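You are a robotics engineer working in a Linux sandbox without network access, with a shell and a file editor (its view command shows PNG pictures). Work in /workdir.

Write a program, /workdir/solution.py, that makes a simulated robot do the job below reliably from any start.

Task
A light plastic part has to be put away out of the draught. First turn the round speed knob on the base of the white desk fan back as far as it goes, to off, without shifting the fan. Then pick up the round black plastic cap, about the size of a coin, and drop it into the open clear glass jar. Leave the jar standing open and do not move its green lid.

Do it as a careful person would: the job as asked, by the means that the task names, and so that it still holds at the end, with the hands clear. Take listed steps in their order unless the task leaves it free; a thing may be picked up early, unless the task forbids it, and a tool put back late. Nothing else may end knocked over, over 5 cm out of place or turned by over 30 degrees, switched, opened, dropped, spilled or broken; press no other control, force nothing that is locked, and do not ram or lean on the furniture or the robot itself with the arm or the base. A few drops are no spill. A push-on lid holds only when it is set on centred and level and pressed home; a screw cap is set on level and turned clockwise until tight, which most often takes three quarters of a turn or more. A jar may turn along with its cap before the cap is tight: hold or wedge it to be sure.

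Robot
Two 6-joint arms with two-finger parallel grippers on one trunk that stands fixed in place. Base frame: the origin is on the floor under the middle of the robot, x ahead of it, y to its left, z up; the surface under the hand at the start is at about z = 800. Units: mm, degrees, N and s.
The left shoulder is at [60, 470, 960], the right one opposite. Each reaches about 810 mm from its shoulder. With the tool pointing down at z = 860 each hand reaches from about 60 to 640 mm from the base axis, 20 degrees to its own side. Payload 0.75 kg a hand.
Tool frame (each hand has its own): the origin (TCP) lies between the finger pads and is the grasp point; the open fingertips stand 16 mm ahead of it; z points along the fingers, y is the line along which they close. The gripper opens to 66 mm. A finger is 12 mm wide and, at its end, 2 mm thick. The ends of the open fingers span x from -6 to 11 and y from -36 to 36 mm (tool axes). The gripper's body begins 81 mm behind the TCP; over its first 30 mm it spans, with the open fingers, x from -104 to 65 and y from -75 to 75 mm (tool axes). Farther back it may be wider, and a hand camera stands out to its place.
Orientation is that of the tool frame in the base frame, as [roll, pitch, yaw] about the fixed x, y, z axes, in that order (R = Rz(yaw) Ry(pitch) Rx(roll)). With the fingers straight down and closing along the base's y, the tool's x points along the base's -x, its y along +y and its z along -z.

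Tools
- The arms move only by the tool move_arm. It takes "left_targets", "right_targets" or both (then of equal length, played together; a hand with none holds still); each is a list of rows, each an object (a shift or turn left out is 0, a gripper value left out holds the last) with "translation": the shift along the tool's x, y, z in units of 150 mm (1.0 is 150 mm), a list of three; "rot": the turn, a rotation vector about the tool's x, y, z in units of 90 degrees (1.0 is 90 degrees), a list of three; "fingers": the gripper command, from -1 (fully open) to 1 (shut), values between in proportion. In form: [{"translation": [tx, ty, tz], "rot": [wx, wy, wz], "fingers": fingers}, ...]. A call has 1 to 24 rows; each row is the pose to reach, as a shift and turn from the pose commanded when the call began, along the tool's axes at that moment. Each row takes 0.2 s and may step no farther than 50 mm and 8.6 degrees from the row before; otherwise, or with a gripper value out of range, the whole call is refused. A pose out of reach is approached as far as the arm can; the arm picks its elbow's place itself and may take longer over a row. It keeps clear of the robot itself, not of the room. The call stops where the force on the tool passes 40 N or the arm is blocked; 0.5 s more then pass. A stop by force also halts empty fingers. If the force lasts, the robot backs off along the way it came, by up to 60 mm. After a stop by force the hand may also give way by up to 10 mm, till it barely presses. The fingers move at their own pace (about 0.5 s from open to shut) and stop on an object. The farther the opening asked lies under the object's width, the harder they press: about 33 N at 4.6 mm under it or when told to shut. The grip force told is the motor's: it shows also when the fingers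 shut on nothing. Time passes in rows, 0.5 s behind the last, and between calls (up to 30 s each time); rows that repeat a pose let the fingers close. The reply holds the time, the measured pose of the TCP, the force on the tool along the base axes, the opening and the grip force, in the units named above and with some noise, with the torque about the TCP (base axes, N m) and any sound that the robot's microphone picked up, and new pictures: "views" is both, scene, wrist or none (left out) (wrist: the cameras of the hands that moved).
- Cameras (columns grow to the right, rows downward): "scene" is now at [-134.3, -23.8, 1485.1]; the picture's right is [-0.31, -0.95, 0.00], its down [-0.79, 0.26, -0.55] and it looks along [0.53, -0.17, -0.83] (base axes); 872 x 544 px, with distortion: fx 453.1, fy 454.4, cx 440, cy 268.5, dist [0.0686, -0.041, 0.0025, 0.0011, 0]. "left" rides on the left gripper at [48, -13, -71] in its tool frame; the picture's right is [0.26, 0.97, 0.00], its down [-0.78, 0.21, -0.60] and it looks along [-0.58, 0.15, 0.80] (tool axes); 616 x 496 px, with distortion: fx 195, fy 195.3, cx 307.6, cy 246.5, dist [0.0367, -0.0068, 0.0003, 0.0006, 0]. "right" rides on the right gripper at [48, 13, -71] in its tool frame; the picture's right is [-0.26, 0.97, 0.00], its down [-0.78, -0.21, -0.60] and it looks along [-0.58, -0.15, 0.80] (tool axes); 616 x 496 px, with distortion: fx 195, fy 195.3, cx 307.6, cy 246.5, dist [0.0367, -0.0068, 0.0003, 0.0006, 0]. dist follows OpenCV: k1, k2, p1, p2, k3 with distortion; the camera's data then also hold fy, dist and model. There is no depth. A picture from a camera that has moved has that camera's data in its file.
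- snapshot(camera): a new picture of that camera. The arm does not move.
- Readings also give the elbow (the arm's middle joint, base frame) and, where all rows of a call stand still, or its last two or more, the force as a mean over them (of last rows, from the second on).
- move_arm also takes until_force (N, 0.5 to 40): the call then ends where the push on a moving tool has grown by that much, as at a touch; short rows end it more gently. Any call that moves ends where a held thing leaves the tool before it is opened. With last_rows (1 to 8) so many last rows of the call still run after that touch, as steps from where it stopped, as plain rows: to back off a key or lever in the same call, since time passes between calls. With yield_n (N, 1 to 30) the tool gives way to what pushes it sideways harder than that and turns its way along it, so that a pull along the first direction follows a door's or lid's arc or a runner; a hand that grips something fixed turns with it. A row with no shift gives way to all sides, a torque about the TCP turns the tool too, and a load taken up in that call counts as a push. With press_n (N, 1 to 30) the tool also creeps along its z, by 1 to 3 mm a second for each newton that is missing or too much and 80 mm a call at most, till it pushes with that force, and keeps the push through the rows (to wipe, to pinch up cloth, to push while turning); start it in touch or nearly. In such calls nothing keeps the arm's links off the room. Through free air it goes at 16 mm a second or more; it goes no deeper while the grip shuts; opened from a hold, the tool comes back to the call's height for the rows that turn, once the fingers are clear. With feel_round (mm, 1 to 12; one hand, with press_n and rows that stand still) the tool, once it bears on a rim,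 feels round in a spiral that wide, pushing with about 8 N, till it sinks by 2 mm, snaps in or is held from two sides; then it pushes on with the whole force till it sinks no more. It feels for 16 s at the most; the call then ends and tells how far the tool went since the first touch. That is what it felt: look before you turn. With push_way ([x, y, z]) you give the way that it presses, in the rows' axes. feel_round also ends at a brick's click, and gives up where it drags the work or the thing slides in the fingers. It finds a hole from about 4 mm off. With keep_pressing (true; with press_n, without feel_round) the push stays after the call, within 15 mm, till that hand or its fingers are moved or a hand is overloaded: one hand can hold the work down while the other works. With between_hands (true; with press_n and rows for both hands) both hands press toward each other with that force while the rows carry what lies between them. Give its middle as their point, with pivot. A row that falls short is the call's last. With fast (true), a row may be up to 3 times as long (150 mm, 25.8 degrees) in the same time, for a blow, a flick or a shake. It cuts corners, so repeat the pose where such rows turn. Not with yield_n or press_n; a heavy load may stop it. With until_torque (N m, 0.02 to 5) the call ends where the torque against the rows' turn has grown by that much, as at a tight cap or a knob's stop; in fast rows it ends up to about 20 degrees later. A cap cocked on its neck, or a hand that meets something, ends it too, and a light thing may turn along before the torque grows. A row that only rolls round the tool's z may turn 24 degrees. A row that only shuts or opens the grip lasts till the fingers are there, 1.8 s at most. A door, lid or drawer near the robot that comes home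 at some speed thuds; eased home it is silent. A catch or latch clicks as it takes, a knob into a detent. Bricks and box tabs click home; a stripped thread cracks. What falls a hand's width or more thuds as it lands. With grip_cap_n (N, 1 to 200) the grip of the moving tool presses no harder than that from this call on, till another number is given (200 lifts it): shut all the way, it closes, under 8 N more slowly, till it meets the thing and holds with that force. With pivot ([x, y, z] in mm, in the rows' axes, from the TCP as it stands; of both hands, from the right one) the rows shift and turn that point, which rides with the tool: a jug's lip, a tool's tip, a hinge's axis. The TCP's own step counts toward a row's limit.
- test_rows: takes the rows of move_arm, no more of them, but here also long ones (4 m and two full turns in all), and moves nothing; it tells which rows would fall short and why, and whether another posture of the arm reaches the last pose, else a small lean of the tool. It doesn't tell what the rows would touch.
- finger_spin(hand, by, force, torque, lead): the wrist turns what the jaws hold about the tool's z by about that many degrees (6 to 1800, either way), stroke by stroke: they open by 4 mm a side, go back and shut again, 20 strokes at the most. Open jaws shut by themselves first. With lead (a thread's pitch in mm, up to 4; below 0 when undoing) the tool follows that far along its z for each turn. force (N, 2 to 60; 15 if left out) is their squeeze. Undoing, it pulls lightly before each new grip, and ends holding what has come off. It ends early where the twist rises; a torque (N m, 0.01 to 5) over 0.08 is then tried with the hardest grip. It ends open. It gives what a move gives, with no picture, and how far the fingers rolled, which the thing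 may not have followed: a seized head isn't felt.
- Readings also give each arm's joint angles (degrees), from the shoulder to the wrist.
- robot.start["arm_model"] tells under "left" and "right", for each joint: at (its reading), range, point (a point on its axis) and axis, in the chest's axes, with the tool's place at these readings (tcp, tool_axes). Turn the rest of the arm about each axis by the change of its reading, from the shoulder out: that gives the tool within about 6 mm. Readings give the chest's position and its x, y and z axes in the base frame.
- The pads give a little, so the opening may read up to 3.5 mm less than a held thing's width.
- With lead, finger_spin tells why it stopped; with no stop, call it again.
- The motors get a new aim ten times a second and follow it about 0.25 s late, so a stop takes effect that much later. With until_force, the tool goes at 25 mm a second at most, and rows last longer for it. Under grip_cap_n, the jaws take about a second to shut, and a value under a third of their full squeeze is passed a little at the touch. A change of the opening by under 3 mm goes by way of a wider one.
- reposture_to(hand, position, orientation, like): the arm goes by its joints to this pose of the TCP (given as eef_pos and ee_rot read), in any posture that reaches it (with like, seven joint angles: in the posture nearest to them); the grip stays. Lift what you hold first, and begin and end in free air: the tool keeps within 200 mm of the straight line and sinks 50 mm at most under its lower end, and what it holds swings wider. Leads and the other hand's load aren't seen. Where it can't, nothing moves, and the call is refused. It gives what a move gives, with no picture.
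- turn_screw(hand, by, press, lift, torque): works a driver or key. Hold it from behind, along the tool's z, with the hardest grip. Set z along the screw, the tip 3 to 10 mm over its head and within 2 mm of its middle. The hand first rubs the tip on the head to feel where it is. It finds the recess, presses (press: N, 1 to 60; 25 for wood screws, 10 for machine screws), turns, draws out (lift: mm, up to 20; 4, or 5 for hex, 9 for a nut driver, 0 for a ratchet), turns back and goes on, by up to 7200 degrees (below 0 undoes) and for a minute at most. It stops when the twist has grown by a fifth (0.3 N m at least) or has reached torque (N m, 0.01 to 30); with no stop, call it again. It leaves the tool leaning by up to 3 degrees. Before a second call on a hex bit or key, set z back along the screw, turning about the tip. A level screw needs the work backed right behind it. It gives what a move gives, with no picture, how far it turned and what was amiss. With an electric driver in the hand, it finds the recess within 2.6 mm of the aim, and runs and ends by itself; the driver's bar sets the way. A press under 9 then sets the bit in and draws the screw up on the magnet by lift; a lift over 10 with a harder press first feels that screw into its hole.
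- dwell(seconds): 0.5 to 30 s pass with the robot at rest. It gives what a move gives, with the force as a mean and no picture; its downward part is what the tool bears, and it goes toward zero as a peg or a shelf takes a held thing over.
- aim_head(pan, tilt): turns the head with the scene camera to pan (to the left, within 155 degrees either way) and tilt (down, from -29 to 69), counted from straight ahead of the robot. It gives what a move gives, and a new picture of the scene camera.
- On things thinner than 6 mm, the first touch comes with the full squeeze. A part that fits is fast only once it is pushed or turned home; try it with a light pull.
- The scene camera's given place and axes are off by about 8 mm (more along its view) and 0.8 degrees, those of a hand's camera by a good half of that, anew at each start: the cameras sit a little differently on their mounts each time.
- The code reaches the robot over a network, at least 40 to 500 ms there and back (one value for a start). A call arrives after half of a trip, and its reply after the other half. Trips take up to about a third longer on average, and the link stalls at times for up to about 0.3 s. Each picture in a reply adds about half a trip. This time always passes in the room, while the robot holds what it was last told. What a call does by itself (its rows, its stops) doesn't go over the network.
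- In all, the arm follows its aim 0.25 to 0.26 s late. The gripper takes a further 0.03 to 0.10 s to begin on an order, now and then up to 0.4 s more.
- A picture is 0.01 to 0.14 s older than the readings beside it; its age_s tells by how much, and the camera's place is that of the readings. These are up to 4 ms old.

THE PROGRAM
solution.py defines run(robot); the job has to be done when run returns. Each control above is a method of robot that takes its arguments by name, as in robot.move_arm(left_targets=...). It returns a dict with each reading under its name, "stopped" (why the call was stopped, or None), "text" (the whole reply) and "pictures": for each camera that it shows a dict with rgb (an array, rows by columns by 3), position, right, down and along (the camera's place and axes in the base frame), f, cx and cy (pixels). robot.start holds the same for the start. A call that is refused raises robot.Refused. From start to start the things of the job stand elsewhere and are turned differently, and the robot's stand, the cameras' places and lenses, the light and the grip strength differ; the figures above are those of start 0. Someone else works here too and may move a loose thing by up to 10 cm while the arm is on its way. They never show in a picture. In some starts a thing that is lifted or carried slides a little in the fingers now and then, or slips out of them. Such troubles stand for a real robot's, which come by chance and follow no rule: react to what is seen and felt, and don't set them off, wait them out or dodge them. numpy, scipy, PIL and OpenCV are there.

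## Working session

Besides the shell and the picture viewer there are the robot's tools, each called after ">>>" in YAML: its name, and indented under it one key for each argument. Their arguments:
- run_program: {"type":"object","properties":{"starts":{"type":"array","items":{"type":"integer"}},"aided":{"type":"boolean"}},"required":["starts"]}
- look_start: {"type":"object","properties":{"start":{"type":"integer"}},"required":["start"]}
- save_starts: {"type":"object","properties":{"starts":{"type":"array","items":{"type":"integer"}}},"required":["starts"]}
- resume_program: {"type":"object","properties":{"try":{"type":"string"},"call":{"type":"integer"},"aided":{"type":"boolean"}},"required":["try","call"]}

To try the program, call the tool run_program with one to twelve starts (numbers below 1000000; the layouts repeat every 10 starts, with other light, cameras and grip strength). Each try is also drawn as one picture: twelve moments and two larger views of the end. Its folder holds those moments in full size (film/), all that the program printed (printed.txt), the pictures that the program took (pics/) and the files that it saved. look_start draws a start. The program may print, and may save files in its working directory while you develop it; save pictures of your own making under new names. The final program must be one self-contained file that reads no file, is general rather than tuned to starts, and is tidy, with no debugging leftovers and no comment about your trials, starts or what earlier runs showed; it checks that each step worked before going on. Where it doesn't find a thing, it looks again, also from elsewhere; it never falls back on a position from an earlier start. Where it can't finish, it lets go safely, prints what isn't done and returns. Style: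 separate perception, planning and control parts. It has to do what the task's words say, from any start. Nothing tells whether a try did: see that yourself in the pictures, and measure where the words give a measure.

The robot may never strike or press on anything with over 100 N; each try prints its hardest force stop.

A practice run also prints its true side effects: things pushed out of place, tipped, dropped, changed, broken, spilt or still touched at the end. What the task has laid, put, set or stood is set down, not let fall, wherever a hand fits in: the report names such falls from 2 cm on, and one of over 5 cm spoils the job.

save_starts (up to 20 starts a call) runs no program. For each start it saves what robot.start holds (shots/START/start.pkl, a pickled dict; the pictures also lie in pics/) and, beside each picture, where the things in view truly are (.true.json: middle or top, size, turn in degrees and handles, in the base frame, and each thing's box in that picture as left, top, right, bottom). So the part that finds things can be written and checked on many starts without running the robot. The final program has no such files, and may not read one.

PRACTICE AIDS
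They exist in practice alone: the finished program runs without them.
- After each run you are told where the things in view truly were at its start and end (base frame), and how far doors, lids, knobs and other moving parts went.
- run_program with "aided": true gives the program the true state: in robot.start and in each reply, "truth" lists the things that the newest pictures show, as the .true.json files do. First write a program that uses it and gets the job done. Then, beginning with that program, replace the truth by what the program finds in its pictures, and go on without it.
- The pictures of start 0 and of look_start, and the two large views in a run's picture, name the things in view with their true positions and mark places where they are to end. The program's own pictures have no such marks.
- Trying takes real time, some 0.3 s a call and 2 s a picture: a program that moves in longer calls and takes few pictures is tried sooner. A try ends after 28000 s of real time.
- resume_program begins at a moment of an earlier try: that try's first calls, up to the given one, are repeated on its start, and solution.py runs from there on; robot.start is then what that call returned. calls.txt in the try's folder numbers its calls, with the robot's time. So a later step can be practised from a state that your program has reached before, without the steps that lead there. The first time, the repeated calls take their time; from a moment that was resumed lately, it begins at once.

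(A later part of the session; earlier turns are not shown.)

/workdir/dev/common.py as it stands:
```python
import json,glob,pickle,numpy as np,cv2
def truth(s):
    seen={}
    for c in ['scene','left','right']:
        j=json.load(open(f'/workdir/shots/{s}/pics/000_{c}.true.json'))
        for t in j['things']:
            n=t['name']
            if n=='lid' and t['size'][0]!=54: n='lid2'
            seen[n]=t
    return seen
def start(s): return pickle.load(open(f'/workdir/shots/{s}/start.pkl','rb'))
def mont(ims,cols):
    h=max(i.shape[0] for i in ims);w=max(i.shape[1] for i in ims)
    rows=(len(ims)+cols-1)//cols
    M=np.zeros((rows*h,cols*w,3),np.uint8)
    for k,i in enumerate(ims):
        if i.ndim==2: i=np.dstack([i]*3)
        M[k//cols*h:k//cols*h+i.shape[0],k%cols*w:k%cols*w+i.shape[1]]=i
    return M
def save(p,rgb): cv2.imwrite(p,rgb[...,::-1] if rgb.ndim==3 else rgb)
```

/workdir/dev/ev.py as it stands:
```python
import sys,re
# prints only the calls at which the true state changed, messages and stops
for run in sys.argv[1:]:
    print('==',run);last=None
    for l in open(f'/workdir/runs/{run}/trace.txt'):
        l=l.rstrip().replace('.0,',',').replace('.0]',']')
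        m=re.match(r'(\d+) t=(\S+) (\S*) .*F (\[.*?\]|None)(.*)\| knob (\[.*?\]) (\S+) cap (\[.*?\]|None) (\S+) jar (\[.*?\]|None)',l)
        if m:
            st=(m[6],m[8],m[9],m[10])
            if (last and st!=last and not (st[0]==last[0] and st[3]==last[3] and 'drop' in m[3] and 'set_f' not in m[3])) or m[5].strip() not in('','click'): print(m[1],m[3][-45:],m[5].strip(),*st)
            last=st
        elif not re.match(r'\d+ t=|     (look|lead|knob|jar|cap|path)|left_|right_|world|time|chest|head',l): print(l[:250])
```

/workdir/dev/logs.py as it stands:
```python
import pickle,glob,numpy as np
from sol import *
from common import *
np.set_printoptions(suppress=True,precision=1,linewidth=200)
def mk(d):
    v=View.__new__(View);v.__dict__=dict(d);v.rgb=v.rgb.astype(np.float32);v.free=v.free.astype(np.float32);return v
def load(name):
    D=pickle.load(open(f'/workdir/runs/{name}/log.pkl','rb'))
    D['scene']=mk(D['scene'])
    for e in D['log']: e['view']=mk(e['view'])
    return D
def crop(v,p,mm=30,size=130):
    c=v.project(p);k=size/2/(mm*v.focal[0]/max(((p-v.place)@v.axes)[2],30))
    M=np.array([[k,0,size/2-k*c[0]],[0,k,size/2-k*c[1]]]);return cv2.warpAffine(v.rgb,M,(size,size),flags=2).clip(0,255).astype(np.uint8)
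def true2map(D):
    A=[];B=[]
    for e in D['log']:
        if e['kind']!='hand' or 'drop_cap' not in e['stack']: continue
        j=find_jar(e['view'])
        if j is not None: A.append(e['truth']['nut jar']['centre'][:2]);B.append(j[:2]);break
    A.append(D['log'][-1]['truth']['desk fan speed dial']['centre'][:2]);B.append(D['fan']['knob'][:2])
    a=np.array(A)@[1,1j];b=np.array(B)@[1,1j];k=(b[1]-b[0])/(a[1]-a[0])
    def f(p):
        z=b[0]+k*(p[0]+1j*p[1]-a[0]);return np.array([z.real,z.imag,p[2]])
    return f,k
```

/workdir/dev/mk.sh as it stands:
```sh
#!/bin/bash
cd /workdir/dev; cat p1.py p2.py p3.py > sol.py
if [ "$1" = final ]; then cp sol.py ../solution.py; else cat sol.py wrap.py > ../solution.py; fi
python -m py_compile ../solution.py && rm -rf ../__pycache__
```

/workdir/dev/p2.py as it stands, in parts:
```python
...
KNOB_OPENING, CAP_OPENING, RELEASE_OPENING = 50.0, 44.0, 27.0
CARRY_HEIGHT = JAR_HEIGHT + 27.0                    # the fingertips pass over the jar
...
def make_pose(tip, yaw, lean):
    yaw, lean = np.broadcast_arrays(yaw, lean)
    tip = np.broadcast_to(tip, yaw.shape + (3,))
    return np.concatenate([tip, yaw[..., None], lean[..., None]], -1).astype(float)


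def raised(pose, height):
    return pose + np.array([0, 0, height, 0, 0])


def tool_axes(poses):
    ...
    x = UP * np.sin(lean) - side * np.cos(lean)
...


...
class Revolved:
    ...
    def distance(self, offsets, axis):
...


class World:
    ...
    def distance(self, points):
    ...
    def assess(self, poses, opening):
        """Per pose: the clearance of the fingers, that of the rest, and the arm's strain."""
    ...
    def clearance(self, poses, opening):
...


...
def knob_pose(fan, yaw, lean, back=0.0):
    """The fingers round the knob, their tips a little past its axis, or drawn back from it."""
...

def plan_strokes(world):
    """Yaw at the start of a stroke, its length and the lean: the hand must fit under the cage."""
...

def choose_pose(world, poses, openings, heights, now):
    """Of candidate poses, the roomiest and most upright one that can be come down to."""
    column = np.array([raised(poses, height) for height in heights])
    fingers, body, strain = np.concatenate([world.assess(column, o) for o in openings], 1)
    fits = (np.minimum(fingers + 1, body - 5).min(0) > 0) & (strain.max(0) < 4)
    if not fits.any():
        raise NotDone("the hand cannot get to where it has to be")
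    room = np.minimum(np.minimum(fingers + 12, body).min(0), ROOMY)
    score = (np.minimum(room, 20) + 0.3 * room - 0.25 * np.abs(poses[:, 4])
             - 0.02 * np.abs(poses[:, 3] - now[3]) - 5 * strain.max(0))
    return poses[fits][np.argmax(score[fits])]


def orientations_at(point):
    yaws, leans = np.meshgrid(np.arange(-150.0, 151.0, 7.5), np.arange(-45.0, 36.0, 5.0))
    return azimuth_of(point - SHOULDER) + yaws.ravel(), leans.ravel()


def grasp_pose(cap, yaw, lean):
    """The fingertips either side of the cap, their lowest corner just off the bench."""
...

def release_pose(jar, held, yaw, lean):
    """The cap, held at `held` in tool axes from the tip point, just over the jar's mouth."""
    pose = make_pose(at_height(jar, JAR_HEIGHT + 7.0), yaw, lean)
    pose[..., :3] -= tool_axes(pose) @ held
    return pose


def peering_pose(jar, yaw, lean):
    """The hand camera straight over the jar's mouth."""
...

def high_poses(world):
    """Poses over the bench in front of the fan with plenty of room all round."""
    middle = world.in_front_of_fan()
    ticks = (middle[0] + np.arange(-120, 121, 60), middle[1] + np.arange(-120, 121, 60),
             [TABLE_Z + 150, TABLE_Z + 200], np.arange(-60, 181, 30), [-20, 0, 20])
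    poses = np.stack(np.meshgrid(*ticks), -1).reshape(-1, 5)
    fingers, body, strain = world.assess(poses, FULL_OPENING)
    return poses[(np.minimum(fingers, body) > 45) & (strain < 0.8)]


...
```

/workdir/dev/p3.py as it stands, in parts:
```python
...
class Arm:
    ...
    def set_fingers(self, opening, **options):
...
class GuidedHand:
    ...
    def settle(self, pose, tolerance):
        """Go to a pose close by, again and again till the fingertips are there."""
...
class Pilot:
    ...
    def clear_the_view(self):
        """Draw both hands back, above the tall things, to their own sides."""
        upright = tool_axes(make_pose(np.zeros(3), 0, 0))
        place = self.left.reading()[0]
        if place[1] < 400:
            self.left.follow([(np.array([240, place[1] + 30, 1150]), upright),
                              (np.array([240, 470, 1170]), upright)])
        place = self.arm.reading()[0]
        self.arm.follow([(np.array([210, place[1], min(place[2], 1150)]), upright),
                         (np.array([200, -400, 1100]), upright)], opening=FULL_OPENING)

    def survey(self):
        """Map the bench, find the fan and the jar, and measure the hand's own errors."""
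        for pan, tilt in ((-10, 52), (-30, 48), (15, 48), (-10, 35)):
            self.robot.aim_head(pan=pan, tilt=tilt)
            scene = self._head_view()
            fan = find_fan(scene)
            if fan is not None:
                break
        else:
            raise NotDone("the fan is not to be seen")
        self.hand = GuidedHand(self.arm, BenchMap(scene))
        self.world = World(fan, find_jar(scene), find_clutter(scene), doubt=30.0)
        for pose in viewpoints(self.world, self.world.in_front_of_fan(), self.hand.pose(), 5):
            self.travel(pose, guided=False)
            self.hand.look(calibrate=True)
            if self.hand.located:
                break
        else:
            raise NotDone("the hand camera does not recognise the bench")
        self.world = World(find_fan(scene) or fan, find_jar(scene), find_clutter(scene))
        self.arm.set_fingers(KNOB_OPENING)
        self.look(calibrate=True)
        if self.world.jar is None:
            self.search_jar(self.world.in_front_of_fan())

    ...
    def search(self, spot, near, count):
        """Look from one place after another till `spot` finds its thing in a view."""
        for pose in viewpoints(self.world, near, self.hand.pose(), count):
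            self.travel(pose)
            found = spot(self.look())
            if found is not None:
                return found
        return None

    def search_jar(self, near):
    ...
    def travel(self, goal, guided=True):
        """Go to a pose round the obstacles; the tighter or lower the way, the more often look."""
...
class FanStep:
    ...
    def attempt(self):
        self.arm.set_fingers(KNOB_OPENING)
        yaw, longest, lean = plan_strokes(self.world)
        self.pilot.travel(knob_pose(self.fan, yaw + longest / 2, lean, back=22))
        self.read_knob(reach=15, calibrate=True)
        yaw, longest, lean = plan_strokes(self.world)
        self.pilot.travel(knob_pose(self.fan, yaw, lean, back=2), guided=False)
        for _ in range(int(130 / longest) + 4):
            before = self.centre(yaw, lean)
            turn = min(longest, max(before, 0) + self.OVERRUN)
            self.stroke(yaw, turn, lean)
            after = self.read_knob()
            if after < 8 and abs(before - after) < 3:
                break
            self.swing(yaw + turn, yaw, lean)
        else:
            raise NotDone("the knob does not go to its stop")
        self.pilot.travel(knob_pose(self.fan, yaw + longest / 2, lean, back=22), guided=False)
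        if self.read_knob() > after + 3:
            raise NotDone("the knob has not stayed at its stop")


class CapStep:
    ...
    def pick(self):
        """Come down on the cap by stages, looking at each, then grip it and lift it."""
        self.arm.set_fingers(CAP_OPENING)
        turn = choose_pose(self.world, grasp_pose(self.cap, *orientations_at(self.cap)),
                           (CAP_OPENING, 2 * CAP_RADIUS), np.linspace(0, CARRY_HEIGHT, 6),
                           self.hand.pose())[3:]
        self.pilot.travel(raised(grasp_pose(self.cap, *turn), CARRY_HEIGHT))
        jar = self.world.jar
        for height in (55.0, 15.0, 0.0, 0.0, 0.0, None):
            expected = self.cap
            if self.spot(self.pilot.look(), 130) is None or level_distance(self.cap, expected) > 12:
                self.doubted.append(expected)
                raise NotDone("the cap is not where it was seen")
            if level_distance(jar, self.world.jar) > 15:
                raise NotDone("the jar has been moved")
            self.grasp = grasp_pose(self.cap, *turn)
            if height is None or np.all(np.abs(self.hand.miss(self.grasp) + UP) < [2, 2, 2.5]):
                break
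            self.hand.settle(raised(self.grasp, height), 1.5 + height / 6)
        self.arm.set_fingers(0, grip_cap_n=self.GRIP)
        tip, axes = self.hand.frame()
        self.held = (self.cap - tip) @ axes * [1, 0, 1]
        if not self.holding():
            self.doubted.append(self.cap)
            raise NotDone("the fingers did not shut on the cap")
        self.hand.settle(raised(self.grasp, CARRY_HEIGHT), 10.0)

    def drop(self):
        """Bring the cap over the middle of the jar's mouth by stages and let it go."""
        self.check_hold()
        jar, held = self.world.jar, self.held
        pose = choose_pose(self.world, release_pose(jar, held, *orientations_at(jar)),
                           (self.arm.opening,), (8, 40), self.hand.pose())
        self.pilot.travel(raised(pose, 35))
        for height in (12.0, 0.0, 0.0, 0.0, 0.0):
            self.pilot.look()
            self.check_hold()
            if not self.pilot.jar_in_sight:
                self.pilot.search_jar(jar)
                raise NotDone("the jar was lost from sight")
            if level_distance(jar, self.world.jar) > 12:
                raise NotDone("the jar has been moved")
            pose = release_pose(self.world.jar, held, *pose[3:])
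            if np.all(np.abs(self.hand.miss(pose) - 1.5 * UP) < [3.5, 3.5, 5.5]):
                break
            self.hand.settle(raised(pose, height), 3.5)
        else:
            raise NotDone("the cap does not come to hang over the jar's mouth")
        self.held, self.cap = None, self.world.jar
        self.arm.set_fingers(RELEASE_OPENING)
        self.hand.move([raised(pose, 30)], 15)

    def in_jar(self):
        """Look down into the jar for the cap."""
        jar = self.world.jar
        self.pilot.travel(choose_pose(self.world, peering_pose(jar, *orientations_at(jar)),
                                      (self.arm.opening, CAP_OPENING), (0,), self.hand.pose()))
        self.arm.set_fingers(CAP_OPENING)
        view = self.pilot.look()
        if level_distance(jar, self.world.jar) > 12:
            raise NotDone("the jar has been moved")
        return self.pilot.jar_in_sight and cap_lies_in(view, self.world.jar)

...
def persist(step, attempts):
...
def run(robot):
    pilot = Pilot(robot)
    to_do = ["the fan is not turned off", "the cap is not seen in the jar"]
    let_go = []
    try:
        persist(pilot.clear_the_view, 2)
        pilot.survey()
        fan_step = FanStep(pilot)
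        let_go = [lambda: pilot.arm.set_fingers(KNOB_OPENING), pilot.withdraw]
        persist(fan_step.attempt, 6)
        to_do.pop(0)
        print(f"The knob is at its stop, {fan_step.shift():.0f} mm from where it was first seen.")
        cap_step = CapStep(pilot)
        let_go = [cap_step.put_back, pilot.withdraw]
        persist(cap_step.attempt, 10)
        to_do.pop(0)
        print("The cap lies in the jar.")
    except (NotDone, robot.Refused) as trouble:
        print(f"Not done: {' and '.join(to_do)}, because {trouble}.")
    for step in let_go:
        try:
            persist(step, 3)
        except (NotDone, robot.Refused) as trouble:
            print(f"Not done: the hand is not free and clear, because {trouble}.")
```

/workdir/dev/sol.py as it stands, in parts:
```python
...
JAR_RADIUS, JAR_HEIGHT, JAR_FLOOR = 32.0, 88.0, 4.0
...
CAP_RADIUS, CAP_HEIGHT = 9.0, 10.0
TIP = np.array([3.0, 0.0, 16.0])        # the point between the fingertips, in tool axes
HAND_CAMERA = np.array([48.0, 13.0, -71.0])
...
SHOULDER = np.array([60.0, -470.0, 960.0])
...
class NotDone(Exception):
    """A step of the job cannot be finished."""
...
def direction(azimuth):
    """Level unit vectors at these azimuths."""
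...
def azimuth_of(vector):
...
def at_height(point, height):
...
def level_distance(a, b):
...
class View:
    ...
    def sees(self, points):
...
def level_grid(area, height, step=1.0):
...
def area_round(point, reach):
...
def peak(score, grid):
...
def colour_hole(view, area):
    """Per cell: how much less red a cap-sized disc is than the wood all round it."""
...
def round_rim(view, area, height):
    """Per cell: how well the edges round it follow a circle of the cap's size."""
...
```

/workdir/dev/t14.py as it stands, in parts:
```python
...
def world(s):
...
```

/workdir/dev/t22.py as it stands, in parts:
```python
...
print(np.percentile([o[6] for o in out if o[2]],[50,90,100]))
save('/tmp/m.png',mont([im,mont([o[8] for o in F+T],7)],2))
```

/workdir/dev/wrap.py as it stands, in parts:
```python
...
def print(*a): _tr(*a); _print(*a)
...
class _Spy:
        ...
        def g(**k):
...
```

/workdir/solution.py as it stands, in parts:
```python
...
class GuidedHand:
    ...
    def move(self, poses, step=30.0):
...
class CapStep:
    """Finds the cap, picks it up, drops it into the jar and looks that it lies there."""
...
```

```bash
cd /workdir/dev; python - <<'E'
s=open('p2.py').read()
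s=s.replace('''def choose_pose(''','''def plan_approach(world):
    """The roomiest pose with the open fingers just short of the knob."""
    yaw, length, lean = plan_strokes(world)
    yaws, leans = np.meshgrid(yaw + np.arange(-10.0, length, 2.0), lean + np.arange(-8.0, 4.0))
    poses = knob_pose(world.fan, yaws.ravel(), leans.ravel(), back=22.0)
    _, body, strain = world.assess(poses, KNOB_OPENING)
    return poses[np.argmax(body - 10 * strain)]


def choose_pose(''').replace("np.arange(-45.0, 36.0, 5.0)","np.arange(-60.0, 46.0, 5.0)")
open('p2.py','w').write(s)
s=open('p3.py').read()
s=s.replace('''        yaw, longest, lean = plan_strokes(self.world)
        self.pilot.travel(knob_pose(self.fan, yaw + longest / 2, lean, back=22))
''','''        self.pilot.travel(plan_approach(self.world))
''').replace("self.pilot.travel(knob_pose(self.fan, yaw + longest / 2, lean, back=22), guided=False)","self.pilot.travel(plan_approach(self.world), guided=False)")
s=s.replace("np.array([240, place[1] + 30, 1150])","np.array([230, place[1] + 90, 1130])")
s=s.replace('''own errors."""
''','''own errors."""
        self.clear_the_view()
''').replace('''        persist(pilot.clear_the_view, 2)
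        pilot.survey()
''','''        persist(pilot.survey, 3)
''')
open('p3.py','w').write(s)
E
./mk.sh
cat > t25.py <<'E'
from t14 import *
import collections
rng=np.random.default_rng(1);cnt=collections.Counter()
for s in range(10):
    W,cap0=world(s);jar0=W.jar.copy()
    a=plan_approach(W);print(s,a,W.assess(a[None],50))
    for k in range(16):
        W.jar=jar0;cap=cap0
        while True:
            d=rng.uniform(40,100)*direction(np.array(rng.uniform(0,360)))
            if k%2:
                W.jar=None;ok=W.distance(at_height(jar0+d,8)[None])[0]>40 and level_distance(jar0+d,cap)>50;W.jar=jar0+d
            else: cap=cap0+d;ok=W.distance(cap[None])[0]>17
            if ok: break
        now=make_pose([350,-90,950],60,0);step='strokes'
        try:
            if k%2: a=plan_approach(W);cnt['tight approach']+=W.clearance(a[None],50)[0]<5
            step='grasp';g=choose_pose(W,grasp_pose(cap,*orientations_at(cap)),(44,18),np.linspace(0,CARRY_HEIGHT,6),now)
            step='rel';r=choose_pose(W,release_pose(W.jar,np.array([0,0,-3.]),*orientations_at(W.jar)),(17,),(8,40),g)
            step='peer';q=choose_pose(W,peering_pose(W.jar,*orientations_at(W.jar)),(27,44),(0,),r);step='ok'
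        except NotDone: print('   fail',step,'cap',cap[:2],(cap-W.fan.knob)[:2],'jar',W.jar[:2],(W.jar-W.fan.knob)[:2],round(level_distance(cap,W.jar)))
        cnt[step]+=1
print(cnt)
E
time python t25.py
```

```text
0 [ 477. -249.  859.  104.   53.] (array([11.]), array([29.]), array([0.]))
1 [ 477. -199.  859.  104.   53.] (array([11.]), array([28.]), array([1.]))
   fail grasp cap [434. -59.] [-46. 151.] jar [388. -39.] [-92. 171.] 51
   fail grasp cap [416.  29.] [-64. 239.] jar [371.  10.] [-109.  220.] 49
2 [ 477. -249.  859.  104.   53.] (array([11.]), array([29.]), array([0.]))
3 [ 475. -200.  859.  114.   54.] (array([11.]), array([27.]), array([0.]))
   fail grasp cap [416.  -7.] [-64. 203.] jar [368. -66.] [-112.  144.] 76
4 [ 479. -249.  859.   96.   51.] (array([11.]), array([28.]), array([0.]))
5 [ 529. -299.  859.   94.   51.] (array([11.]), array([28.]), array([0.]))
6 [ 475. -200.  859.  114.   54.] (array([11.]), array([27.]), array([0.]))
7 [ 524. -200.  859.  124.   55.] (array([12.]), array([24.]), array([0.]))
   fail peer cap [479. -10.] [-51. 200.] jar [482. 110.] [-48. 320.] 120
8 [ 527. -249.  859.  108.   53.] (array([11.]), array([28.]), array([0.]))
9 [ 477. -249.  859.  104.   53.] (array([11.]), array([29.]), array([0.]))
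Counter({'ok': 156, 'grasp': 3, 'peer': 1, 'tight approach': np.int64(0)})
real	1m29.226s
user	1m22.489s
sys	0m4.719s
```

```bash
cd /workdir/dev; python - <<'E'
s=open('p2.py').read()
s=s.replace('''        raise NotDone("the hand cannot get to where it has to be")
''','''        return None
''').replace("the roomiest and most upright one that can be come down to.","the roomiest and most upright one that can be come down to, or None.")
a=s.index("def release_pose");b=s.index("def high_poses")
s=s[:a]+'''def plan_grasp(world, cap, now):
    """Yaw and lean for gripping the cap, and the height from which the way down is straight."""
    poses = grasp_pose(cap, *orientations_at(cap))
    for height in (CARRY_HEIGHT, 55.0, 15.0):
        pose = choose_pose(world, poses, (CAP_OPENING, 2 * CAP_RADIUS),
                           np.linspace(0, height, int(height / 25) + 2), now)
        if pose is not None:
            return pose[3:], height
    raise NotDone("the hand cannot get at the cap")


def release_pose(jar, held, yaw, lean):
    """The cap, held at `held` in tool axes from the tip point, just over the jar's mouth."""
    pose = make_pose(at_height(jar, JAR_HEIGHT + 7.0), yaw, lean)
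    pose[..., :3] -= tool_axes(pose) @ held
    return pose


def plan_release(world, held, now):
    poses = release_pose(world.jar, held, *orientations_at(world.jar))
    pose = choose_pose(world, poses, (2 * CAP_RADIUS,), (8, 40), now)
    if pose is None:
        raise NotDone("the hand cannot get over the jar")
    return pose


def plan_peering(world, now):
    """The hand camera over the jar's mouth, or as nearly so as the arm reaches."""
    for short in (0, 15, 30, 45):
        place = world.jar - short * direction(azimuth_of(world.jar - SHOULDER))
        poses = make_pose(at_height(place, CARRY_HEIGHT), *orientations_at(place))
        poses[:, :2] -= (tool_axes(poses) @ (HAND_CAMERA - TIP))[:, :2]
        pose = choose_pose(world, poses, (RELEASE_OPENING, CAP_OPENING), (0,), now)
        if pose is not None:
            return pose
    raise NotDone("the hand camera cannot get over the jar")


'''+s[b:]
open('p2.py','w').write(s)
s=open('p3.py').read()
a=s.index("        turn = choose_pose(");b=s.index("            expected = self.cap")
s=s[:a]+'''        turn, top = plan_grasp(self.world, self.cap, self.hand.pose())
        self.pilot.travel(raised(grasp_pose(self.cap, *turn), top))
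        jar = self.world.jar
        for height in (min(top, 55.0), 15.0, 0.0, 0.0, 0.0, None):
'''+s[b:]
s=s.replace("self.hand.settle(raised(self.grasp, CARRY_HEIGHT), 10.0)","self.hand.settle(raised(self.grasp, top), 8.0)")
a=s.index("        pose = choose_pose(self.world, release");b=s.index("        self.pilot.travel(raised(pose, 35))")
s=s[:a]+"        pose = plan_release(self.world, held, self.hand.pose())\n"+s[b:]
a=s.index("        self.pilot.travel(choose_pose(");b=s.index("        self.arm.set_fingers(CAP_OPENING)\n        view")
s=s[:a]+"        self.pilot.travel(plan_peering(self.world, self.hand.pose()))\n"+s[b:]
open('p3.py','w').write(s)
s=open('t25.py').read()
a=s.index("            step='grasp'");b=s.index("        except NotDone")
s=s[:a]+'''            step='grasp';t,top=plan_grasp(W,cap,now);g=grasp_pose(cap,*t)
            step='rel';r=plan_release(W,np.array([0,0,-3.]),g)
            if top<100: print('   top',top,g);pp(W,now,raised(g,top),44,'down');pp(W,raised(g,top),raised(r,35),17,'up')
            step='peer';q=plan_peering(W,r);step='ok'
'''+s[b:]
open('t25.py','w').write(s)
E
./mk.sh; time python t25.py | grep -v '^[0-9]'
```

```text
   fail grasp cap [434. -59.] [-46. 151.] jar [388. -39.] [-92. 171.] 51
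   fail grasp cap [416.  29.] [-64. 239.] jar [371.  10.] [-109.  220.] 49
   top 55.0 [416.  -7. 802. 202.   0.]
    down 5 len 352 318 min 27 30 1 t 2.6
    up 5 len 128 104 min 29 31 1 t 2.4
Counter({'ok': 158, 'grasp': 2, 'tight approach': np.int64(0)})
real	1m30.246s
user	1m23.638s
sys	0m4.739s
```

```bash
cd /workdir/dev; cat > inj.py <<'E'

_drop = CapStep.drop; _N = [0]
def _drop2(self):
    if _N[0] < 3:
        _N[0] += 1
        p = self.hand.pose(); p[4] -= 12 * _N[0]
        if self.world.clearance(p[None], 30)[0] > 15: self.hand.move([p])
        self.arm.set_fingers(24); self.arm.set_fingers(0); print('injected')
    return _drop(self)
CapStep.drop = _drop2
E
./mk.sh; cat inj.py >> ../solution.py
```

```text
(no output)
```

>>> run_program:
  starts: [30,32,35,36,38]
  aided: true

```text
start 30: the program ran to its end; ended at 329 s after 179 calls; force stops 0; side effects: none; picture: runs/011_start30/film.png
truly, at the start (base frame, mm): desk fan speed dial middle [480.0, -260.0, 847.0], turned to 80.0 degrees (shut 0.0, open 120.0); hinge cap middle [407.0, -102.0, 805.0], turned 173.0 degrees; nut jar middle [293.0, -2.0, 844.0], turned 135.0 degrees; desk fan vanes middle [480.0, -288.0, 1065.0], turned to 19037.8 degrees (shut 0.0, open 180.0); desk fan middle [480.0, -330.0, 999.0], turned 180.0 degrees; lid middle [380.0, 130.0, 807.0], turned -90.0 degrees; spray bottle trigger middle [350.0, 339.0, 1025.0], turned to -0.0 degrees (shut 0.0, open 20.0); spray bottle middle [350.0, 302.0, 935.0], turned -90.0 degrees; kitchen scale middle [558.0, 30.0, 809.0], turned 0.0 degrees; cleaning brush middle [515.0, 220.0, 817.0], turned -78.0 degrees; kitchen scale tare button middle [613.0, -56.0, 819.0], slid to -0.0 (shut 0.0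, open 2.0); lid middle [610.0, 250.0, 847.0], turned -120.0 degrees
truly, at the end (base frame, mm): desk fan speed dial middle [480.0, -260.0, 847.0], turned to -0.0 degrees (shut 0.0, open 120.0); hinge cap middle [297.0, -9.0, 813.0], turned -10.0 degrees; nut jar middle [293.0, -2.0, 844.0], turned 135.0 degrees; spray bottle trigger middle [350.0, 339.0, 1025.0], turned to -0.0 degrees (shut 0.0, open 20.0); lid middle [380.0, 130.0, 807.0], turned -90.0 degrees; desk fan vanes middle [480.0, -288.0, 1065.0], turned to 234395.2 degrees (shut 0.0, open 180.0); kitchen scale middle [561.0, 32.0, 809.0], turned 0.0 degrees; spray bottle middle [350.0, 302.0, 935.0], turned -90.0 degrees; desk fan middle [480.0, -330.0, 999.0], turned -180.0 degrees; kitchen scale tare button middle [615.0, -55.0, 819.0], slid to -0.0 (shut 0.0, open 2.0); cleaning brush middle [515.0, 220.0, 817.0], turned -78.0 degrees; cleaning rag middle [373.0, 548.0, 801.0], its own corners [[266.0, 645.0, 801.0], [274.0, 447.0, 801.0], [473.0, 455.0, 801.0], [465.0, 652.0, 801.0]], 100% lying open; test probe middle [677.0, -47.0, 806.0], turned -95.0 degrees
truly, parts that move: desk fan speed dial turns from 0 (shut) to 120 (open) degrees: 80 at the start, -0 to 80.1 on the way, -0 at the end; desk fan vanes turns from 0 (shut) to 180 (open) degrees: 19037.8 at the start, 19037.8 to 234395 on the way, 234395 at the end; spray bottle trigger turns from 0 (shut) to 20 (open) degrees: -0 at the start, -0 to -0 on the way, -0 at the end; kitchen scale tare button slides from 0 (shut) to 2 (open) mm: -0 at the start, -0 to -0 on the way, -0 at the end; top right small parts cabinet drawer slides from 0 (shut) to 117 (open) mm: 0 at the start, 0 to 0 on the way, 0 at the end; middle right small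 parts cabinet drawer slides from 0 (shut) to 117 (open) mm: 0 at the start, 0 to 0 on the way, 0 at the end; bottom right small parts cabinet drawer slides from 0 (shut) to 117 (open) mm: 0 at the start, 0 to 0 on the way, 0 at the end; desk lamp switch slides from 0 (shut) to 2 (open) mm: -0 at the start, -0 to -0 on the way, -0 at the end
The knob is at its stop, 0 mm from where it was first seen.
injected
Trying again, because the cap is not in the fingers.
injected
Trying again, because the cap is not in the fingers.
injected
Trying again, because the cap is not in the fingers.
The cap lies in the jar.

start 32: the program ran to its end; ended at 293 s after 143 calls; force stops 0; side effects: none; picture: runs/011_start32/film.png
truly, at the start (base frame, mm): desk fan speed dial middle [480.0, -260.0, 847.0], turned to 80.0 degrees (shut 0.0, open 120.0); hinge cap middle [409.0, -166.0, 805.0], turned 172.0 degrees; nut jar middle [346.0, -53.0, 844.0], turned -65.0 degrees; spray bottle trigger middle [350.0, 339.0, 1025.0], turned to -0.0 degrees (shut 0.0, open 20.0); desk fan vanes middle [480.0, -288.0, 1065.0], turned to 17241.9 degrees (shut 0.0, open 180.0); desk fan middle [480.0, -330.0, 999.0], turned 180.0 degrees; spray bottle middle [350.0, 302.0, 935.0], turned -90.0 degrees; cleaning rag middle [373.0, 548.0, 801.0], its own corners [[266.0, 645.0, 801.0], [274.0, 447.0, 801.0], [473.0, 455.0, 801.0], [465.0, 652.0, 801.0]], 100% lying open; slotted terminal screw middle [527.0, 376.0, 828.0], turned to 0.0 degrees (shut 0.0, open 340.0); cross-head terminal screw middle [523.0, 344.0, 828.0], turned to 0.0 degrees (shut 0.0, open 340.0); radio board middle [535.0, 485.0, 809.0], turned -114.0 degrees; terminal block middle [525.0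, 360.0, 813.0], turned -97.0 degrees; lamp driver board middle [525.0, 590.0, 809.0], turned -71.0 degrees
truly, at the end (base frame, mm): desk fan speed dial middle [480.0, -260.0, 847.0], turned to -0.0 degrees (shut 0.0, open 120.0); hinge cap middle [420.0, -186.0, 809.0], turned -98.0 degrees; nut jar middle [346.0, -53.0, 844.0], turned -65.0 degrees; desk fan vanes middle [480.0, -288.0, 1065.0], turned to 213369.7 degrees (shut 0.0, open 180.0); spray bottle trigger middle [350.0, 339.0, 1025.0], turned to -0.0 degrees (shut 0.0, open 20.0); desk fan middle [480.0, -330.0, 999.0], turned -180.0 degrees; kitchen scale tare button middle [613.0, -56.0, 819.0], slid to -0.0 (shut 0.0, open 2.0); kitchen scale middle [558.0, 30.0, 809.0], turned 0.0 degrees; spray bottle middle [350.0, 302.0, 935.0], turned -90.0 degrees; lid middle [380.0, 130.0, 807.0], turned -90.0 degrees; test probe middle [677.0, -47.0, 806.0], turned -95.0 degrees; cleaning rag middle [373.0, 548.0, 801.0], its own corners [[266.0, 645.0, 801.0], [274.0, 447.0, 801.0], [473.0, 455.0, 801.0], [465.0, 652.0, 801.0]], 100% lying open; test probe middle [716.0, -7.0, 806.0], turned -86.0 degrees; slotted terminal screw middle [527.0, 376.0, 828.0], turned to 0.0 degrees (shut 0.0, open 340.0); top right small parts cabinet drawer middle [818.0, -155.0, 960.0], slid to 0.0 (shut 0.0, open 117.0); radio board middle [535.0, 485.0, 809.0], turned -114.0 degrees
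truly, parts that move: desk fan speed dial turns from 0 (shut) to 120 (open) degrees: 80 at the start, -0 to 80 on the way, -0 at the end; spray bottle trigger turns from 0 (shut) to 20 (open) degrees: -0 at the start, -0 to -0 on the way, -0 at the end; desk fan vanes turns from 0 (shut) to 180 (open) degrees: 17241.9 at the start, 17241.9 to 213370 on the way, 213370 at the end; slotted terminal screw turns from 0 (shut) to 340 (open) degrees: 0 at the start, 0 to 0 on the way, 0 at the end; cross-head terminal screw turns from 0 (shut) to 340 (open) degrees: 0 at the start, 0 to 0 on the way, 0 at the end; kitchen scale tare button slides from 0 (shut) to 2 (open) mm: -0 at the start, -0 to -0 on the way, -0 at the end; middle right small parts cabinet drawer slides from 0 (shut) to 117 (open) mm: 0 at the start, 0 to 0 on the way, 0 at the end; top right small parts cabinet drawer slides from 0 (shut) to 117 (open) mm: 0 at the start, 0 to 0 on the way, 0 at the end
The knob is at its stop, 0 mm from where it was first seen.
Trying again, because the cap is not where it was seen.
injected
Trying again, because the cap is not in the fingers.
Trying again, because the fingers did not shut on the cap.
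Trying again, because the cap is not where it was seen.
Trying again, because the hand cannot get at the cap.
Trying again, because the hand cannot get at the cap.
Trying again, because the hand cannot get at the cap.
Trying again, because the hand cannot get at the cap.
Trying again, because the hand cannot get at the cap.
Not done: the cap is not seen in the jar, because the hand cannot get at the cap.

start 35: the program ran to its end; ended at 288 s after 162 calls; force stops 0; side effects: none; picture: runs/011_start35/film.png
truly, at the start (base frame, mm): desk fan speed dial middle [530.0, -310.0, 847.0], turned to 80.0 degrees (shut 0.0, open 120.0); hinge cap middle [342.0, -127.0, 805.0], turned -144.0 degrees; nut jar middle [433.0, -111.0, 844.0], turned -70.0 degrees; spray bottle trigger middle [400.0, 289.0, 1025.0], turned to -0.0 degrees (shut 0.0, open 20.0); desk fan vanes middle [530.0, -338.0, 1065.0], turned to 16913.1 degrees (shut 0.0, open 180.0); cleaning rag middle [423.0, 498.0, 801.0], its own corners [[316.0, 595.0, 801.0], [324.0, 397.0, 801.0], [523.0, 405.0, 801.0], [515.0, 602.0, 801.0]], 100% lying open; spray bottle middle [400.0, 252.0, 935.0], turned -90.0 degrees; desk fan middle [530.0, -380.0, 999.0], turned 180.0 degrees; radio board middle [585.0, 435.0, 809.0], turned -114.0 degrees; lamp driver board middle [575.0, 540.0, 809.0], turned -71.0 degrees; terminal block middle [575.0, 310.0, 813.0], turned -97.0 degrees; sooted glass fuse middle [646.0, 492.0, 803.0], turned -55.0 degrees; stripped cable end middle [682.0, 343.0, 820.0], turned -70.0 degrees; cable lug block middle [690.0, 320.0, 812.0], turned -70.0 degrees; cleaning brush middle [565.0, 170.0, 817.0], turned -78.0 degrees; lid middle [660.0, 200.0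, 847.0], turned -120.0 degrees
truly, at the end (base frame, mm): desk fan speed dial middle [530.0, -310.0, 847.0], turned to -0.0 degrees (shut 0.0, open 120.0); hinge cap middle [291.0, 249.0, 809.0], turned -8.0 degrees; nut jar middle [433.0, -111.0, 844.0], turned -70.0 degrees; spray bottle trigger middle [400.0, 289.0, 1025.0], turned to -0.0 degrees (shut 0.0, open 20.0); lid middle [430.0, 80.0, 807.0], turned -90.0 degrees; cleaning rag middle [423.0, 498.0, 801.0], its own corners [[316.0, 595.0, 801.0], [324.0, 397.0, 801.0], [523.0, 405.0, 801.0], [515.0, 602.0, 801.0]], 100% lying open; spray bottle middle [400.0, 252.0, 935.0], turned -90.0 degrees; radio board middle [585.0, 435.0, 809.0], turned -114.0 degrees; lamp driver board middle [575.0, 540.0, 809.0], turned -71.0 degrees; terminal block middle [575.0, 310.0, 813.0], turned -97.0 degrees; sooted glass fuse middle [646.0, 492.0, 803.0], turned -55.0 degrees; kitchen scale middle [608.0, -20.0, 809.0], turned 0.0 degrees; cleaning brush middle [565.0, 170.0, 817.0], turned -78.0 degrees; stripped cable end middle [682.0, 343.0, 820.0], turned -70.0 degrees; spares drawer middle [473.0, 80.0, 680.0], slid to 0.0 (shut 0.0, open 300.0); desk fan vanes middle [530.0, -338.0, 1065.0], turned to 199606.0 degrees (shut 0.0, open 180.0)
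truly, parts that move: desk fan speed dial turns from 0 (shut) to 120 (open) degrees: 80 at the start, -0 to 80.2 on the way, -0 at the end; spray bottle trigger turns from 0 (shut) to 20 (open) degrees: -0 at the start, -0 to -0 on the way, -0 at the end; desk fan vanes turns from 0 (shut) to 180 (open) degrees: 16913.1 at the start, 16913.1 to 199606 on the way, 199606 at the end; kitchen scale tare button slides from 0 (shut) to 2 (open) mm: -0 at the start, -0 to -0 on the way, -0 at the end; spares drawer slides from 0 (shut) to 300 (open) mm: 0 at the start, 0 to 0 on the way, 0 at the end; middle right small parts cabinet drawer slides from 0 (shut) to 117 (open) mm: 0 at the start, 0 to 0 on the way, 0 at the end; bottom right small parts cabinet drawer slides from 0 (shut) to 117 (open) mm: 0 at the start, 0 to 0 on the way, 0 at the end
The knob is at its stop, 0 mm from where it was first seen.
Trying again, because the cap is not where it was seen.
injected
Trying again, because the cap is not in the fingers.
injected
Trying again, because the cap is not in the fingers.
injected
Trying again, because the cap is not in the fingers.
Trying again, because the hand cannot get at the cap.
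Trying again, because the hand cannot get at the cap.
Trying again, because the hand cannot get at the cap.
Trying again, because the hand cannot get at the cap.
Trying again, because the hand cannot get at the cap.
Not done: the cap is not seen in the jar, because the hand cannot get at the cap.

start 36: the program ran to its end; ended at 257 s after 133 calls; force stops 0; side effects: none; picture: runs/011_start36/film.png
truly, at the start (base frame, mm): desk fan speed dial middle [480.0, -210.0, 847.0], turned to 80.0 degrees (shut 0.0, open 120.0); hinge cap middle [382.0, -45.0, 805.0], turned 116.0 degrees; nut jar middle [313.0, -39.0, 844.0], turned -121.0 degrees; desk fan vanes middle [480.0, -238.0, 1065.0], turned to 18405.5 degrees (shut 0.0, open 180.0); desk fan middle [480.0, -280.0, 999.0], turned 180.0 degrees; lid middle [380.0, 180.0, 807.0], turned -90.0 degrees; spray bottle middle [350.0, 353.0, 935.0], turned -90.0 degrees; kitchen scale middle [558.0, 80.0, 809.0], turned 0.0 degrees; kitchen scale tare button middle [613.0, -6.0, 819.0], slid to -0.0 (shut 0.0, open 2.0); cleaning brush middle [515.0, 270.0, 817.0], turned -78.0 degrees
truly, at the end (base frame, mm): desk fan speed dial middle [480.0, -210.0, 847.0], turned to -0.0 degrees (shut 0.0, open 120.0); hinge cap middle [354.0, -34.0, 809.0], turned 70.0 degrees; nut jar middle [313.0, -39.0, 844.0], turned -121.0 degrees; desk fan vanes middle [480.0, -238.0, 1065.0], turned to 225421.4 degrees (shut 0.0, open 180.0); spray bottle trigger middle [350.0, 389.0, 1025.0], turned to -0.0 degrees (shut 0.0, open 20.0); desk fan middle [480.0, -280.0, 999.0], turned 180.0 degrees; kitchen scale tare button middle [613.0, -6.0, 819.0], slid to -0.0 (shut 0.0, open 2.0);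 kitchen scale middle [558.0, 80.0, 809.0], turned 0.0 degrees; spray bottle middle [350.0, 353.0, 935.0], turned -90.0 degrees; lid middle [380.0, 180.0, 807.0], turned -90.0 degrees; test probe middle [677.0, 3.0, 806.0], turned -95.0 degrees; test probe middle [716.0, 43.0, 806.0], turned -86.0 degrees; top right small parts cabinet drawer middle [818.0, -105.0, 960.0], slid to 0.0 (shut 0.0, open 117.0); cleaning rag middle [373.0, 598.0, 801.0], its own corners [[266.0, 695.0, 801.0], [274.0, 497.0, 801.0], [473.0, 505.0, 801.0], [465.0, 702.0, 801.0]], 100% lying open; middle right small parts cabinet drawer middle [818.0, -105.0, 893.0], slid to 0.0 (shut 0.0, open 117.0); cleaning brush middle [515.0, 270.0, 817.0], turned -78.0 degrees
truly, parts that move: desk fan speed dial turns from 0 (shut) to 120 (open) degrees: 80 at the start, -0 to 80.1 on the way, -0 at the end; desk fan vanes turns from 0 (shut) to 180 (open) degrees: 18405.5 at the start, 18405.5 to 225421 on the way, 225421 at the end; kitchen scale tare button slides from 0 (shut) to 2 (open) mm: -0 at the start, -0 to -0 on the way, -0 at the end; slotted terminal screw turns from 0 (shut) to 340 (open) degrees: 0 at the start, 0 to 0 on the way, 0 at the end; spray bottle trigger turns from 0 (shut) to 20 (open) degrees: -0 at the start, -0 to -0 on the way, -0 at the end; middle right small parts cabinet drawer slides from 0 (shut) to 117 (open) mm: 0 at the start, 0 to 0 on the way, 0 at the end; top right small parts cabinet drawer slides from 0 (shut) to 117 (open) mm: 0 at the start, 0 to 0 on the way, 0 at the end; bottom right small parts cabinet drawer slides from 0 (shut) to 117 (open) mm: 0 at the start, 0 to 0 on the way, 0 at the end
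The knob is at its stop, 0 mm from where it was first seen.
injected
Trying again, because the cap is not in the fingers.
Trying again, because the hand cannot get at the cap.
Trying again, because the hand cannot get at the cap.
Trying again, because the hand cannot get at the cap.
Trying again, because the hand cannot get at the cap.
Trying again, because the hand cannot get at the cap.
Trying again, because the hand cannot get at the cap.
Trying again, because the hand cannot get at the cap.
Trying again, because the hand cannot get at the cap.
Not done: the cap is not seen in the jar, because the hand cannot get at the cap.

start 38: the program ran to its end; ended at 310 s after 167 calls; force stops 0; side effects: none; picture: runs/011_start38/film.png
truly, at the start (base frame, mm): desk fan speed dial middle [530.0, -260.0, 847.0], turned to 80.0 degrees (shut 0.0, open 120.0); hinge cap middle [420.0, -185.0, 805.0], turned 138.0 degrees; nut jar middle [391.0, -92.0, 844.0], turned -59.0 degrees; desk fan vanes middle [530.0, -288.0, 1065.0], turned to 18380.2 degrees (shut 0.0, open 180.0); desk fan middle [530.0, -330.0, 999.0], turned 180.0 degrees; lid middle [430.0, 130.0, 807.0], turned -90.0 degrees; spray bottle trigger middle [400.0, 339.0, 1025.0], turned to -0.0 degrees (shut 0.0, open 20.0); spray bottle middle [400.0, 302.0, 935.0], turned -90.0 degrees; kitchen scale middle [608.0, 30.0, 809.0], turned 0.0 degrees; cleaning brush middle [565.0, 220.0, 817.0], turned -78.0 degrees; spares drawer middle [473.0, 130.0, 680.0], slid to 0.0 (shut 0.0, open 300.0)
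truly, at the end (base frame, mm): desk fan speed dial middle [530.0, -260.0, 847.0], turned to -0.0 degrees (shut 0.0, open 120.0); hinge cap middle [353.0, -180.0, 809.0], turned 133.0 degrees; nut jar middle [353.0, -179.0, 844.0], turned -59.0 degrees; desk fan vanes middle [530.0, -288.0, 1065.0], turned to 201371.2 degrees (shut 0.0, open 180.0); spray bottle trigger middle [400.0, 339.0, 1025.0], turned to -0.0 degrees (shut 0.0, open 20.0); desk fan middle [530.0, -330.0, 999.0], turned 180.0 degrees; lid middle [430.0, 130.0, 807.0], turned -90.0 degrees; spray bottle middle [400.0, 302.0, 935.0], turned -90.0 degrees; kitchen scale middle [608.0, 30.0, 809.0], turned 0.0 degrees; kitchen scale tare button middle [663.0, -56.0, 819.0], slid to -0.0 (shut 0.0, open 2.0); cleaning rag middle [423.0, 548.0, 801.0], its own corners [[316.0, 645.0, 801.0], [324.0, 447.0, 801.0], [523.0, 455.0, 801.0], [515.0, 652.0, 801.0]], 100% lying open; test probe middle [727.0, -47.0, 806.0], turned -95.0 degrees
truly, parts that move: desk fan speed dial turns from 0 (shut) to 120 (open) degrees: 80 at the start, -0 to 80.3 on the way, -0 at the end; desk fan vanes turns from 0 (shut) to 180 (open) degrees: 18380.2 at the start, 18380.2 to 201371 on the way, 201371 at the end; spray bottle trigger turns from 0 (shut) to 20 (open) degrees: -0 at the start, -0 to -0 on the way, -0 at the end; spares drawer slides from 0 (shut) to 300 (open) mm: 0 at the start, 0 to 0 on the way, 0 at the end; kitchen scale tare button slides from 0 (shut) to 2 (open) mm: -0 at the start, -0 to -0 on the way, -0 at the end; middle right small parts cabinet drawer slides from 0 (shut) to 117 (open) mm: 0 at the start, 0 to 0 on the way, 0 at the end; top right small parts cabinet drawer slides from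 0 (shut) to 117 (open) mm: 0 at the start, 0 to 0 on the way, 0 at the end; bottom right small parts cabinet drawer slides from 0 (shut) to 117 (open) mm: 0 at the start, 0 to 0 on the way, 0 at the end
The knob is at its stop, 1 mm from where it was first seen.
Trying again, because the jar has been moved.
injected
Trying again, because the cap is not in the fingers.
injected
Trying again, because the cap is not in the fingers.
injected
Trying again, because the cap is not in the fingers.
The cap lies in the jar.
```

```bash
cd /workdir/dev; python ev.py 011_start3{0,2,5,6,8} | cut -c1-150 | uniq | sed 's/attempt>//; s/>move>lead>follow//'; cat > t26.py <<'E'
from logs import *
import sys
ims=[]
for n in sys.argv[1:]:
    D=load(n);d=D['fan']['knob']-np.array(D['log'][-1]['truth']['desk fan speed dial']['centre']);d[2]=0;last=None
    for i,e in enumerate(D['log']):
        c=e['truth']['hinge cap']
        if e['kind']!='hand' or c['tilt'] not in range(60,120) or c['centre'][2]>811: continue
        p=np.array(c['centre'])+d;v=e['view']
        if not v.sees(p[None])[0] or (last is not None and np.linalg.norm(last-v.place)<10): continue
        last=v.place
        ar=area_round(p,40);g=level_grid(ar,5);h=colour_hole(v,ar);r=round_rim(v,ar,9.5);q,s=peak((h+r)*(level_distance(g,p)<15),g);a,b=(q-g[0,0])[:2].round().astype(int)
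        im=crop(v,p,50,170);cv2.putText(im,f'{n[-2:]}:{i} {h[a,b]:.1f} {r[a,b]:.1f} {(q-p)[:2]}',(1,10),0,.36,(255,255,0),1);ims.append(im)
save('/tmp/m.png',mont(ims,8))
E
python t26.py 011_start3{0,2,5,6,8}
```

```text
== 011_start30
The knob is at its stop, 0 mm from where it was first seen.
87 pick>set_fingers  [480, -260, 847] [410, -102, 805] 0 [293, -2, 844]
88 pick>settle  [480, -260, 847] [407, -103, 918] 0 [293, -2, 844]
89 move>lead>follow  [480, -260, 847] [407, -102, 918] 12 [293, -2, 844]
90 set_fingers thud [480, -260, 847] [416, -69, 805] 180 [293, -2, 844]
injected
Trying again, because the cap is not in the fingers.
111 pick>set_fingers  [480, -260, 847] [418, -69, 805] 180 [293, -2, 844]
112 pick>settle  [480, -260, 847] [417, -70, 916] 179 [293, -2, 844]
113 move>lead>follow  [480, -260, 847] [416, -70, 914] 157 [293, -2, 844]
114 set_fingers thud [480, -260, 847] [447, 3, 807] 174 [293, -2, 844]
115 set_fingers  [480, -260, 847] [442, 1, 807] 130 [293, -2, 844]
injected
Trying again, because the cap is not in the fingers.
145 pick>set_fingers  [480, -260, 847] [437, 2, 810] 137 [293, -2, 844]
146 pick>settle  [480, -260, 847] [449, -15, 912] 138 [293, -2, 844]
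147 pick>settle  [480, -260, 847] [443, -6, 922] 137 [293, -2, 844]
148 move>lead>follow  [480, -260, 847] [449, -9, 916] 101 [293, -2, 844]
149 set_fingers thud [480, -260, 847] [438, -19, 805] 0 [293, -2, 844]
injected
Trying again, because the cap is not in the fingers.
166 pick>set_fingers  [480, -260, 847] [439, -18, 805] 0 [293, -2, 844]
167 pick>settle  [480, -260, 847] [438, -19, 916] 0 [293, -2, 844]
174 drop>set_fingers  [480, -260, 847] [289, -8, 813] 90 [293, -2, 844]
The cap lies in the jar.
== 011_start32
The knob is at its stop, 0 mm from where it was first seen.
73 pick>look>look>picture  [480, -260, 847] [439, -91, 805] 0 [346, -53, 844]
Trying again, because the cap is not where it was seen.
87 pick>set_fingers  [480, -260, 847] [439, -92, 805] 0 [346, -53, 844]
88 pick>settle  [480, -260, 847] [435, -88, 916] 1 [346, -53, 844]
89 move>lead>follow  [480, -260, 847] [436, -87, 924] 12 [346, -53, 844]
90 set_fingers thud [480, -260, 847] [414, -76, 809] 90 [346, -53, 844]
91 set_fingers  [480, -260, 847] [414, -77, 809] 90 [346, -53, 844]
injected
Trying again, because the cap is not in the fingers.
108 pick>set_fingers  [480, -260, 847] [422, -170, 809] 90 [346, -53, 844]
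Trying again, because the fingers did not shut on the cap.
109 search>travel  [480, -260, 847] [420, -186, 809] 90 [346, -53, 844]
Trying again, because the cap is not where it was seen.
Trying again, because the hand cannot get at the cap.
Not done: the cap is not seen in the jar, because the hand cannot get at the cap.
== 011_start35
The knob is at its stop, 0 mm from where it was first seen.
80 pick>settle  [530, -310, 847] [284, -162, 805] 0 [433, -111, 844]
Trying again, because the cap is not where it was seen.
97 pick>set_fingers  [530, -310, 847] [283, -160, 805] 0 [433, -111, 844]
98 pick>settle  [530, -310, 847] [284, -165, 925] 0 [433, -111, 844]
99 move>lead>follow  [530, -310, 847] [284, -166, 927] 12 [433, -111, 844]
100 set_fingers thud [530, -310, 847] [316, -146, 805] 180 [433, -111, 844]
injected
Trying again, because the cap is not in the fingers.
116 pick>settle  [530, -310, 847] [314, -148, 922] 179 [433, -111, 844]
117 move>lead>follow  [530, -310, 847] [315, -149, 924] 156 [433, -111, 844]
118 set_fingers thud [530, -310, 847] [371, 61, 805] 180 [433, -111, 844]
injected
Trying again, because the cap is not in the fingers.
139 pick>set_fingers  [530, -310, 847] [371, 61, 806] 180 [433, -111, 844]
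140 pick>settle  [530, -310, 847] [371, 58, 914] 179 [433, -111, 844]
141 move>lead>follow  [530, -310, 847] [380, 60, 917] 142 [433, -111, 844]
142 set_fingers thud [530, -310, 847] [296, 250, 817] 87 [433, -111, 844]
143 set_fingers  [530, -310, 847] [291, 249, 809] 90 [433, -111, 844]
injected
Trying again, because the cap is not in the fingers.
Trying again, because the hand cannot get at the cap.
Not done: the cap is not seen in the jar, because the hand cannot get at the cap.
== 011_start36
The knob is at its stop, 0 mm from where it was first seen.
93 pick>set_fingers  [480, -210, 847] [382, -43, 805] 1 [313, -39, 844]
94 pick>settle  [480, -210, 847] [384, -47, 914] 1 [313, -39, 844]
95 move>lead>follow  [480, -210, 847] [386, -48, 918] 12 [313, -39, 844]
96 set_fingers thud [480, -210, 847] [354, -34, 809] 90 [313, -39, 844]
injected
Trying again, because the cap is not in the fingers.
Trying again, because the hand cannot get at the cap.
Not done: the cap is not seen in the jar, because the hand cannot get at the cap.
== 011_start38
The knob is at its stop, 1 mm from where it was first seen.
76 pick>travel  [530, -260, 847] [420, -185, 805] 0 [353, -179, 844]
Trying again, because the jar has been moved.
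90 pick>set_fingers  [530, -260, 847] [420, -184, 805] 0 [353, -179, 844]
91 pick>settle  [530, -260, 847] [419, -187, 921] 1 [353, -179, 844]
92 set_fingers thud [530, -260, 847] [460, -154, 806] 178 [353, -179, 844]
93 set_fingers  [530, -260, 847] [462, -153, 805] 180 [353, -179, 844]
injected
Trying again, because the cap is not in the fingers.
116 pick>set_fingers  [530, -260, 847] [462, -154, 806] 180 [353, -179, 844]
117 pick>settle  [530, -260, 847] [459, -153, 916] 180 [353, -179, 844]
118 set_fingers thud [530, -260, 847] [459, -153, 805] 180 [353, -179, 844]
injected
Trying again, because the cap is not in the fingers.
135 pick>set_fingers  [530, -260, 847] [457, -152, 805] 180 [353, -179, 844]
136 pick>settle  [530, -260, 847] [459, -156, 917] 180 [353, -179, 844]
137 set_fingers thud [530, -260, 847] [459, -157, 806] 180 [353, -179, 844]
138 set_fingers  [530, -260, 847] [459, -157, 805] 180 [353, -179, 844]
injected
Trying again, because the cap is not in the fingers.
154 pick>set_fingers  [530, -260, 847] [452, -152, 805] 180 [353, -179, 844]
155 pick>settle  [530, -260, 847] [459, -159, 916] 178 [353, -179, 844]
162 drop>set_fingers  [530, -260, 847] [353, -180, 809] 180 [353, -179, 844]
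The cap lies in the jar.
```

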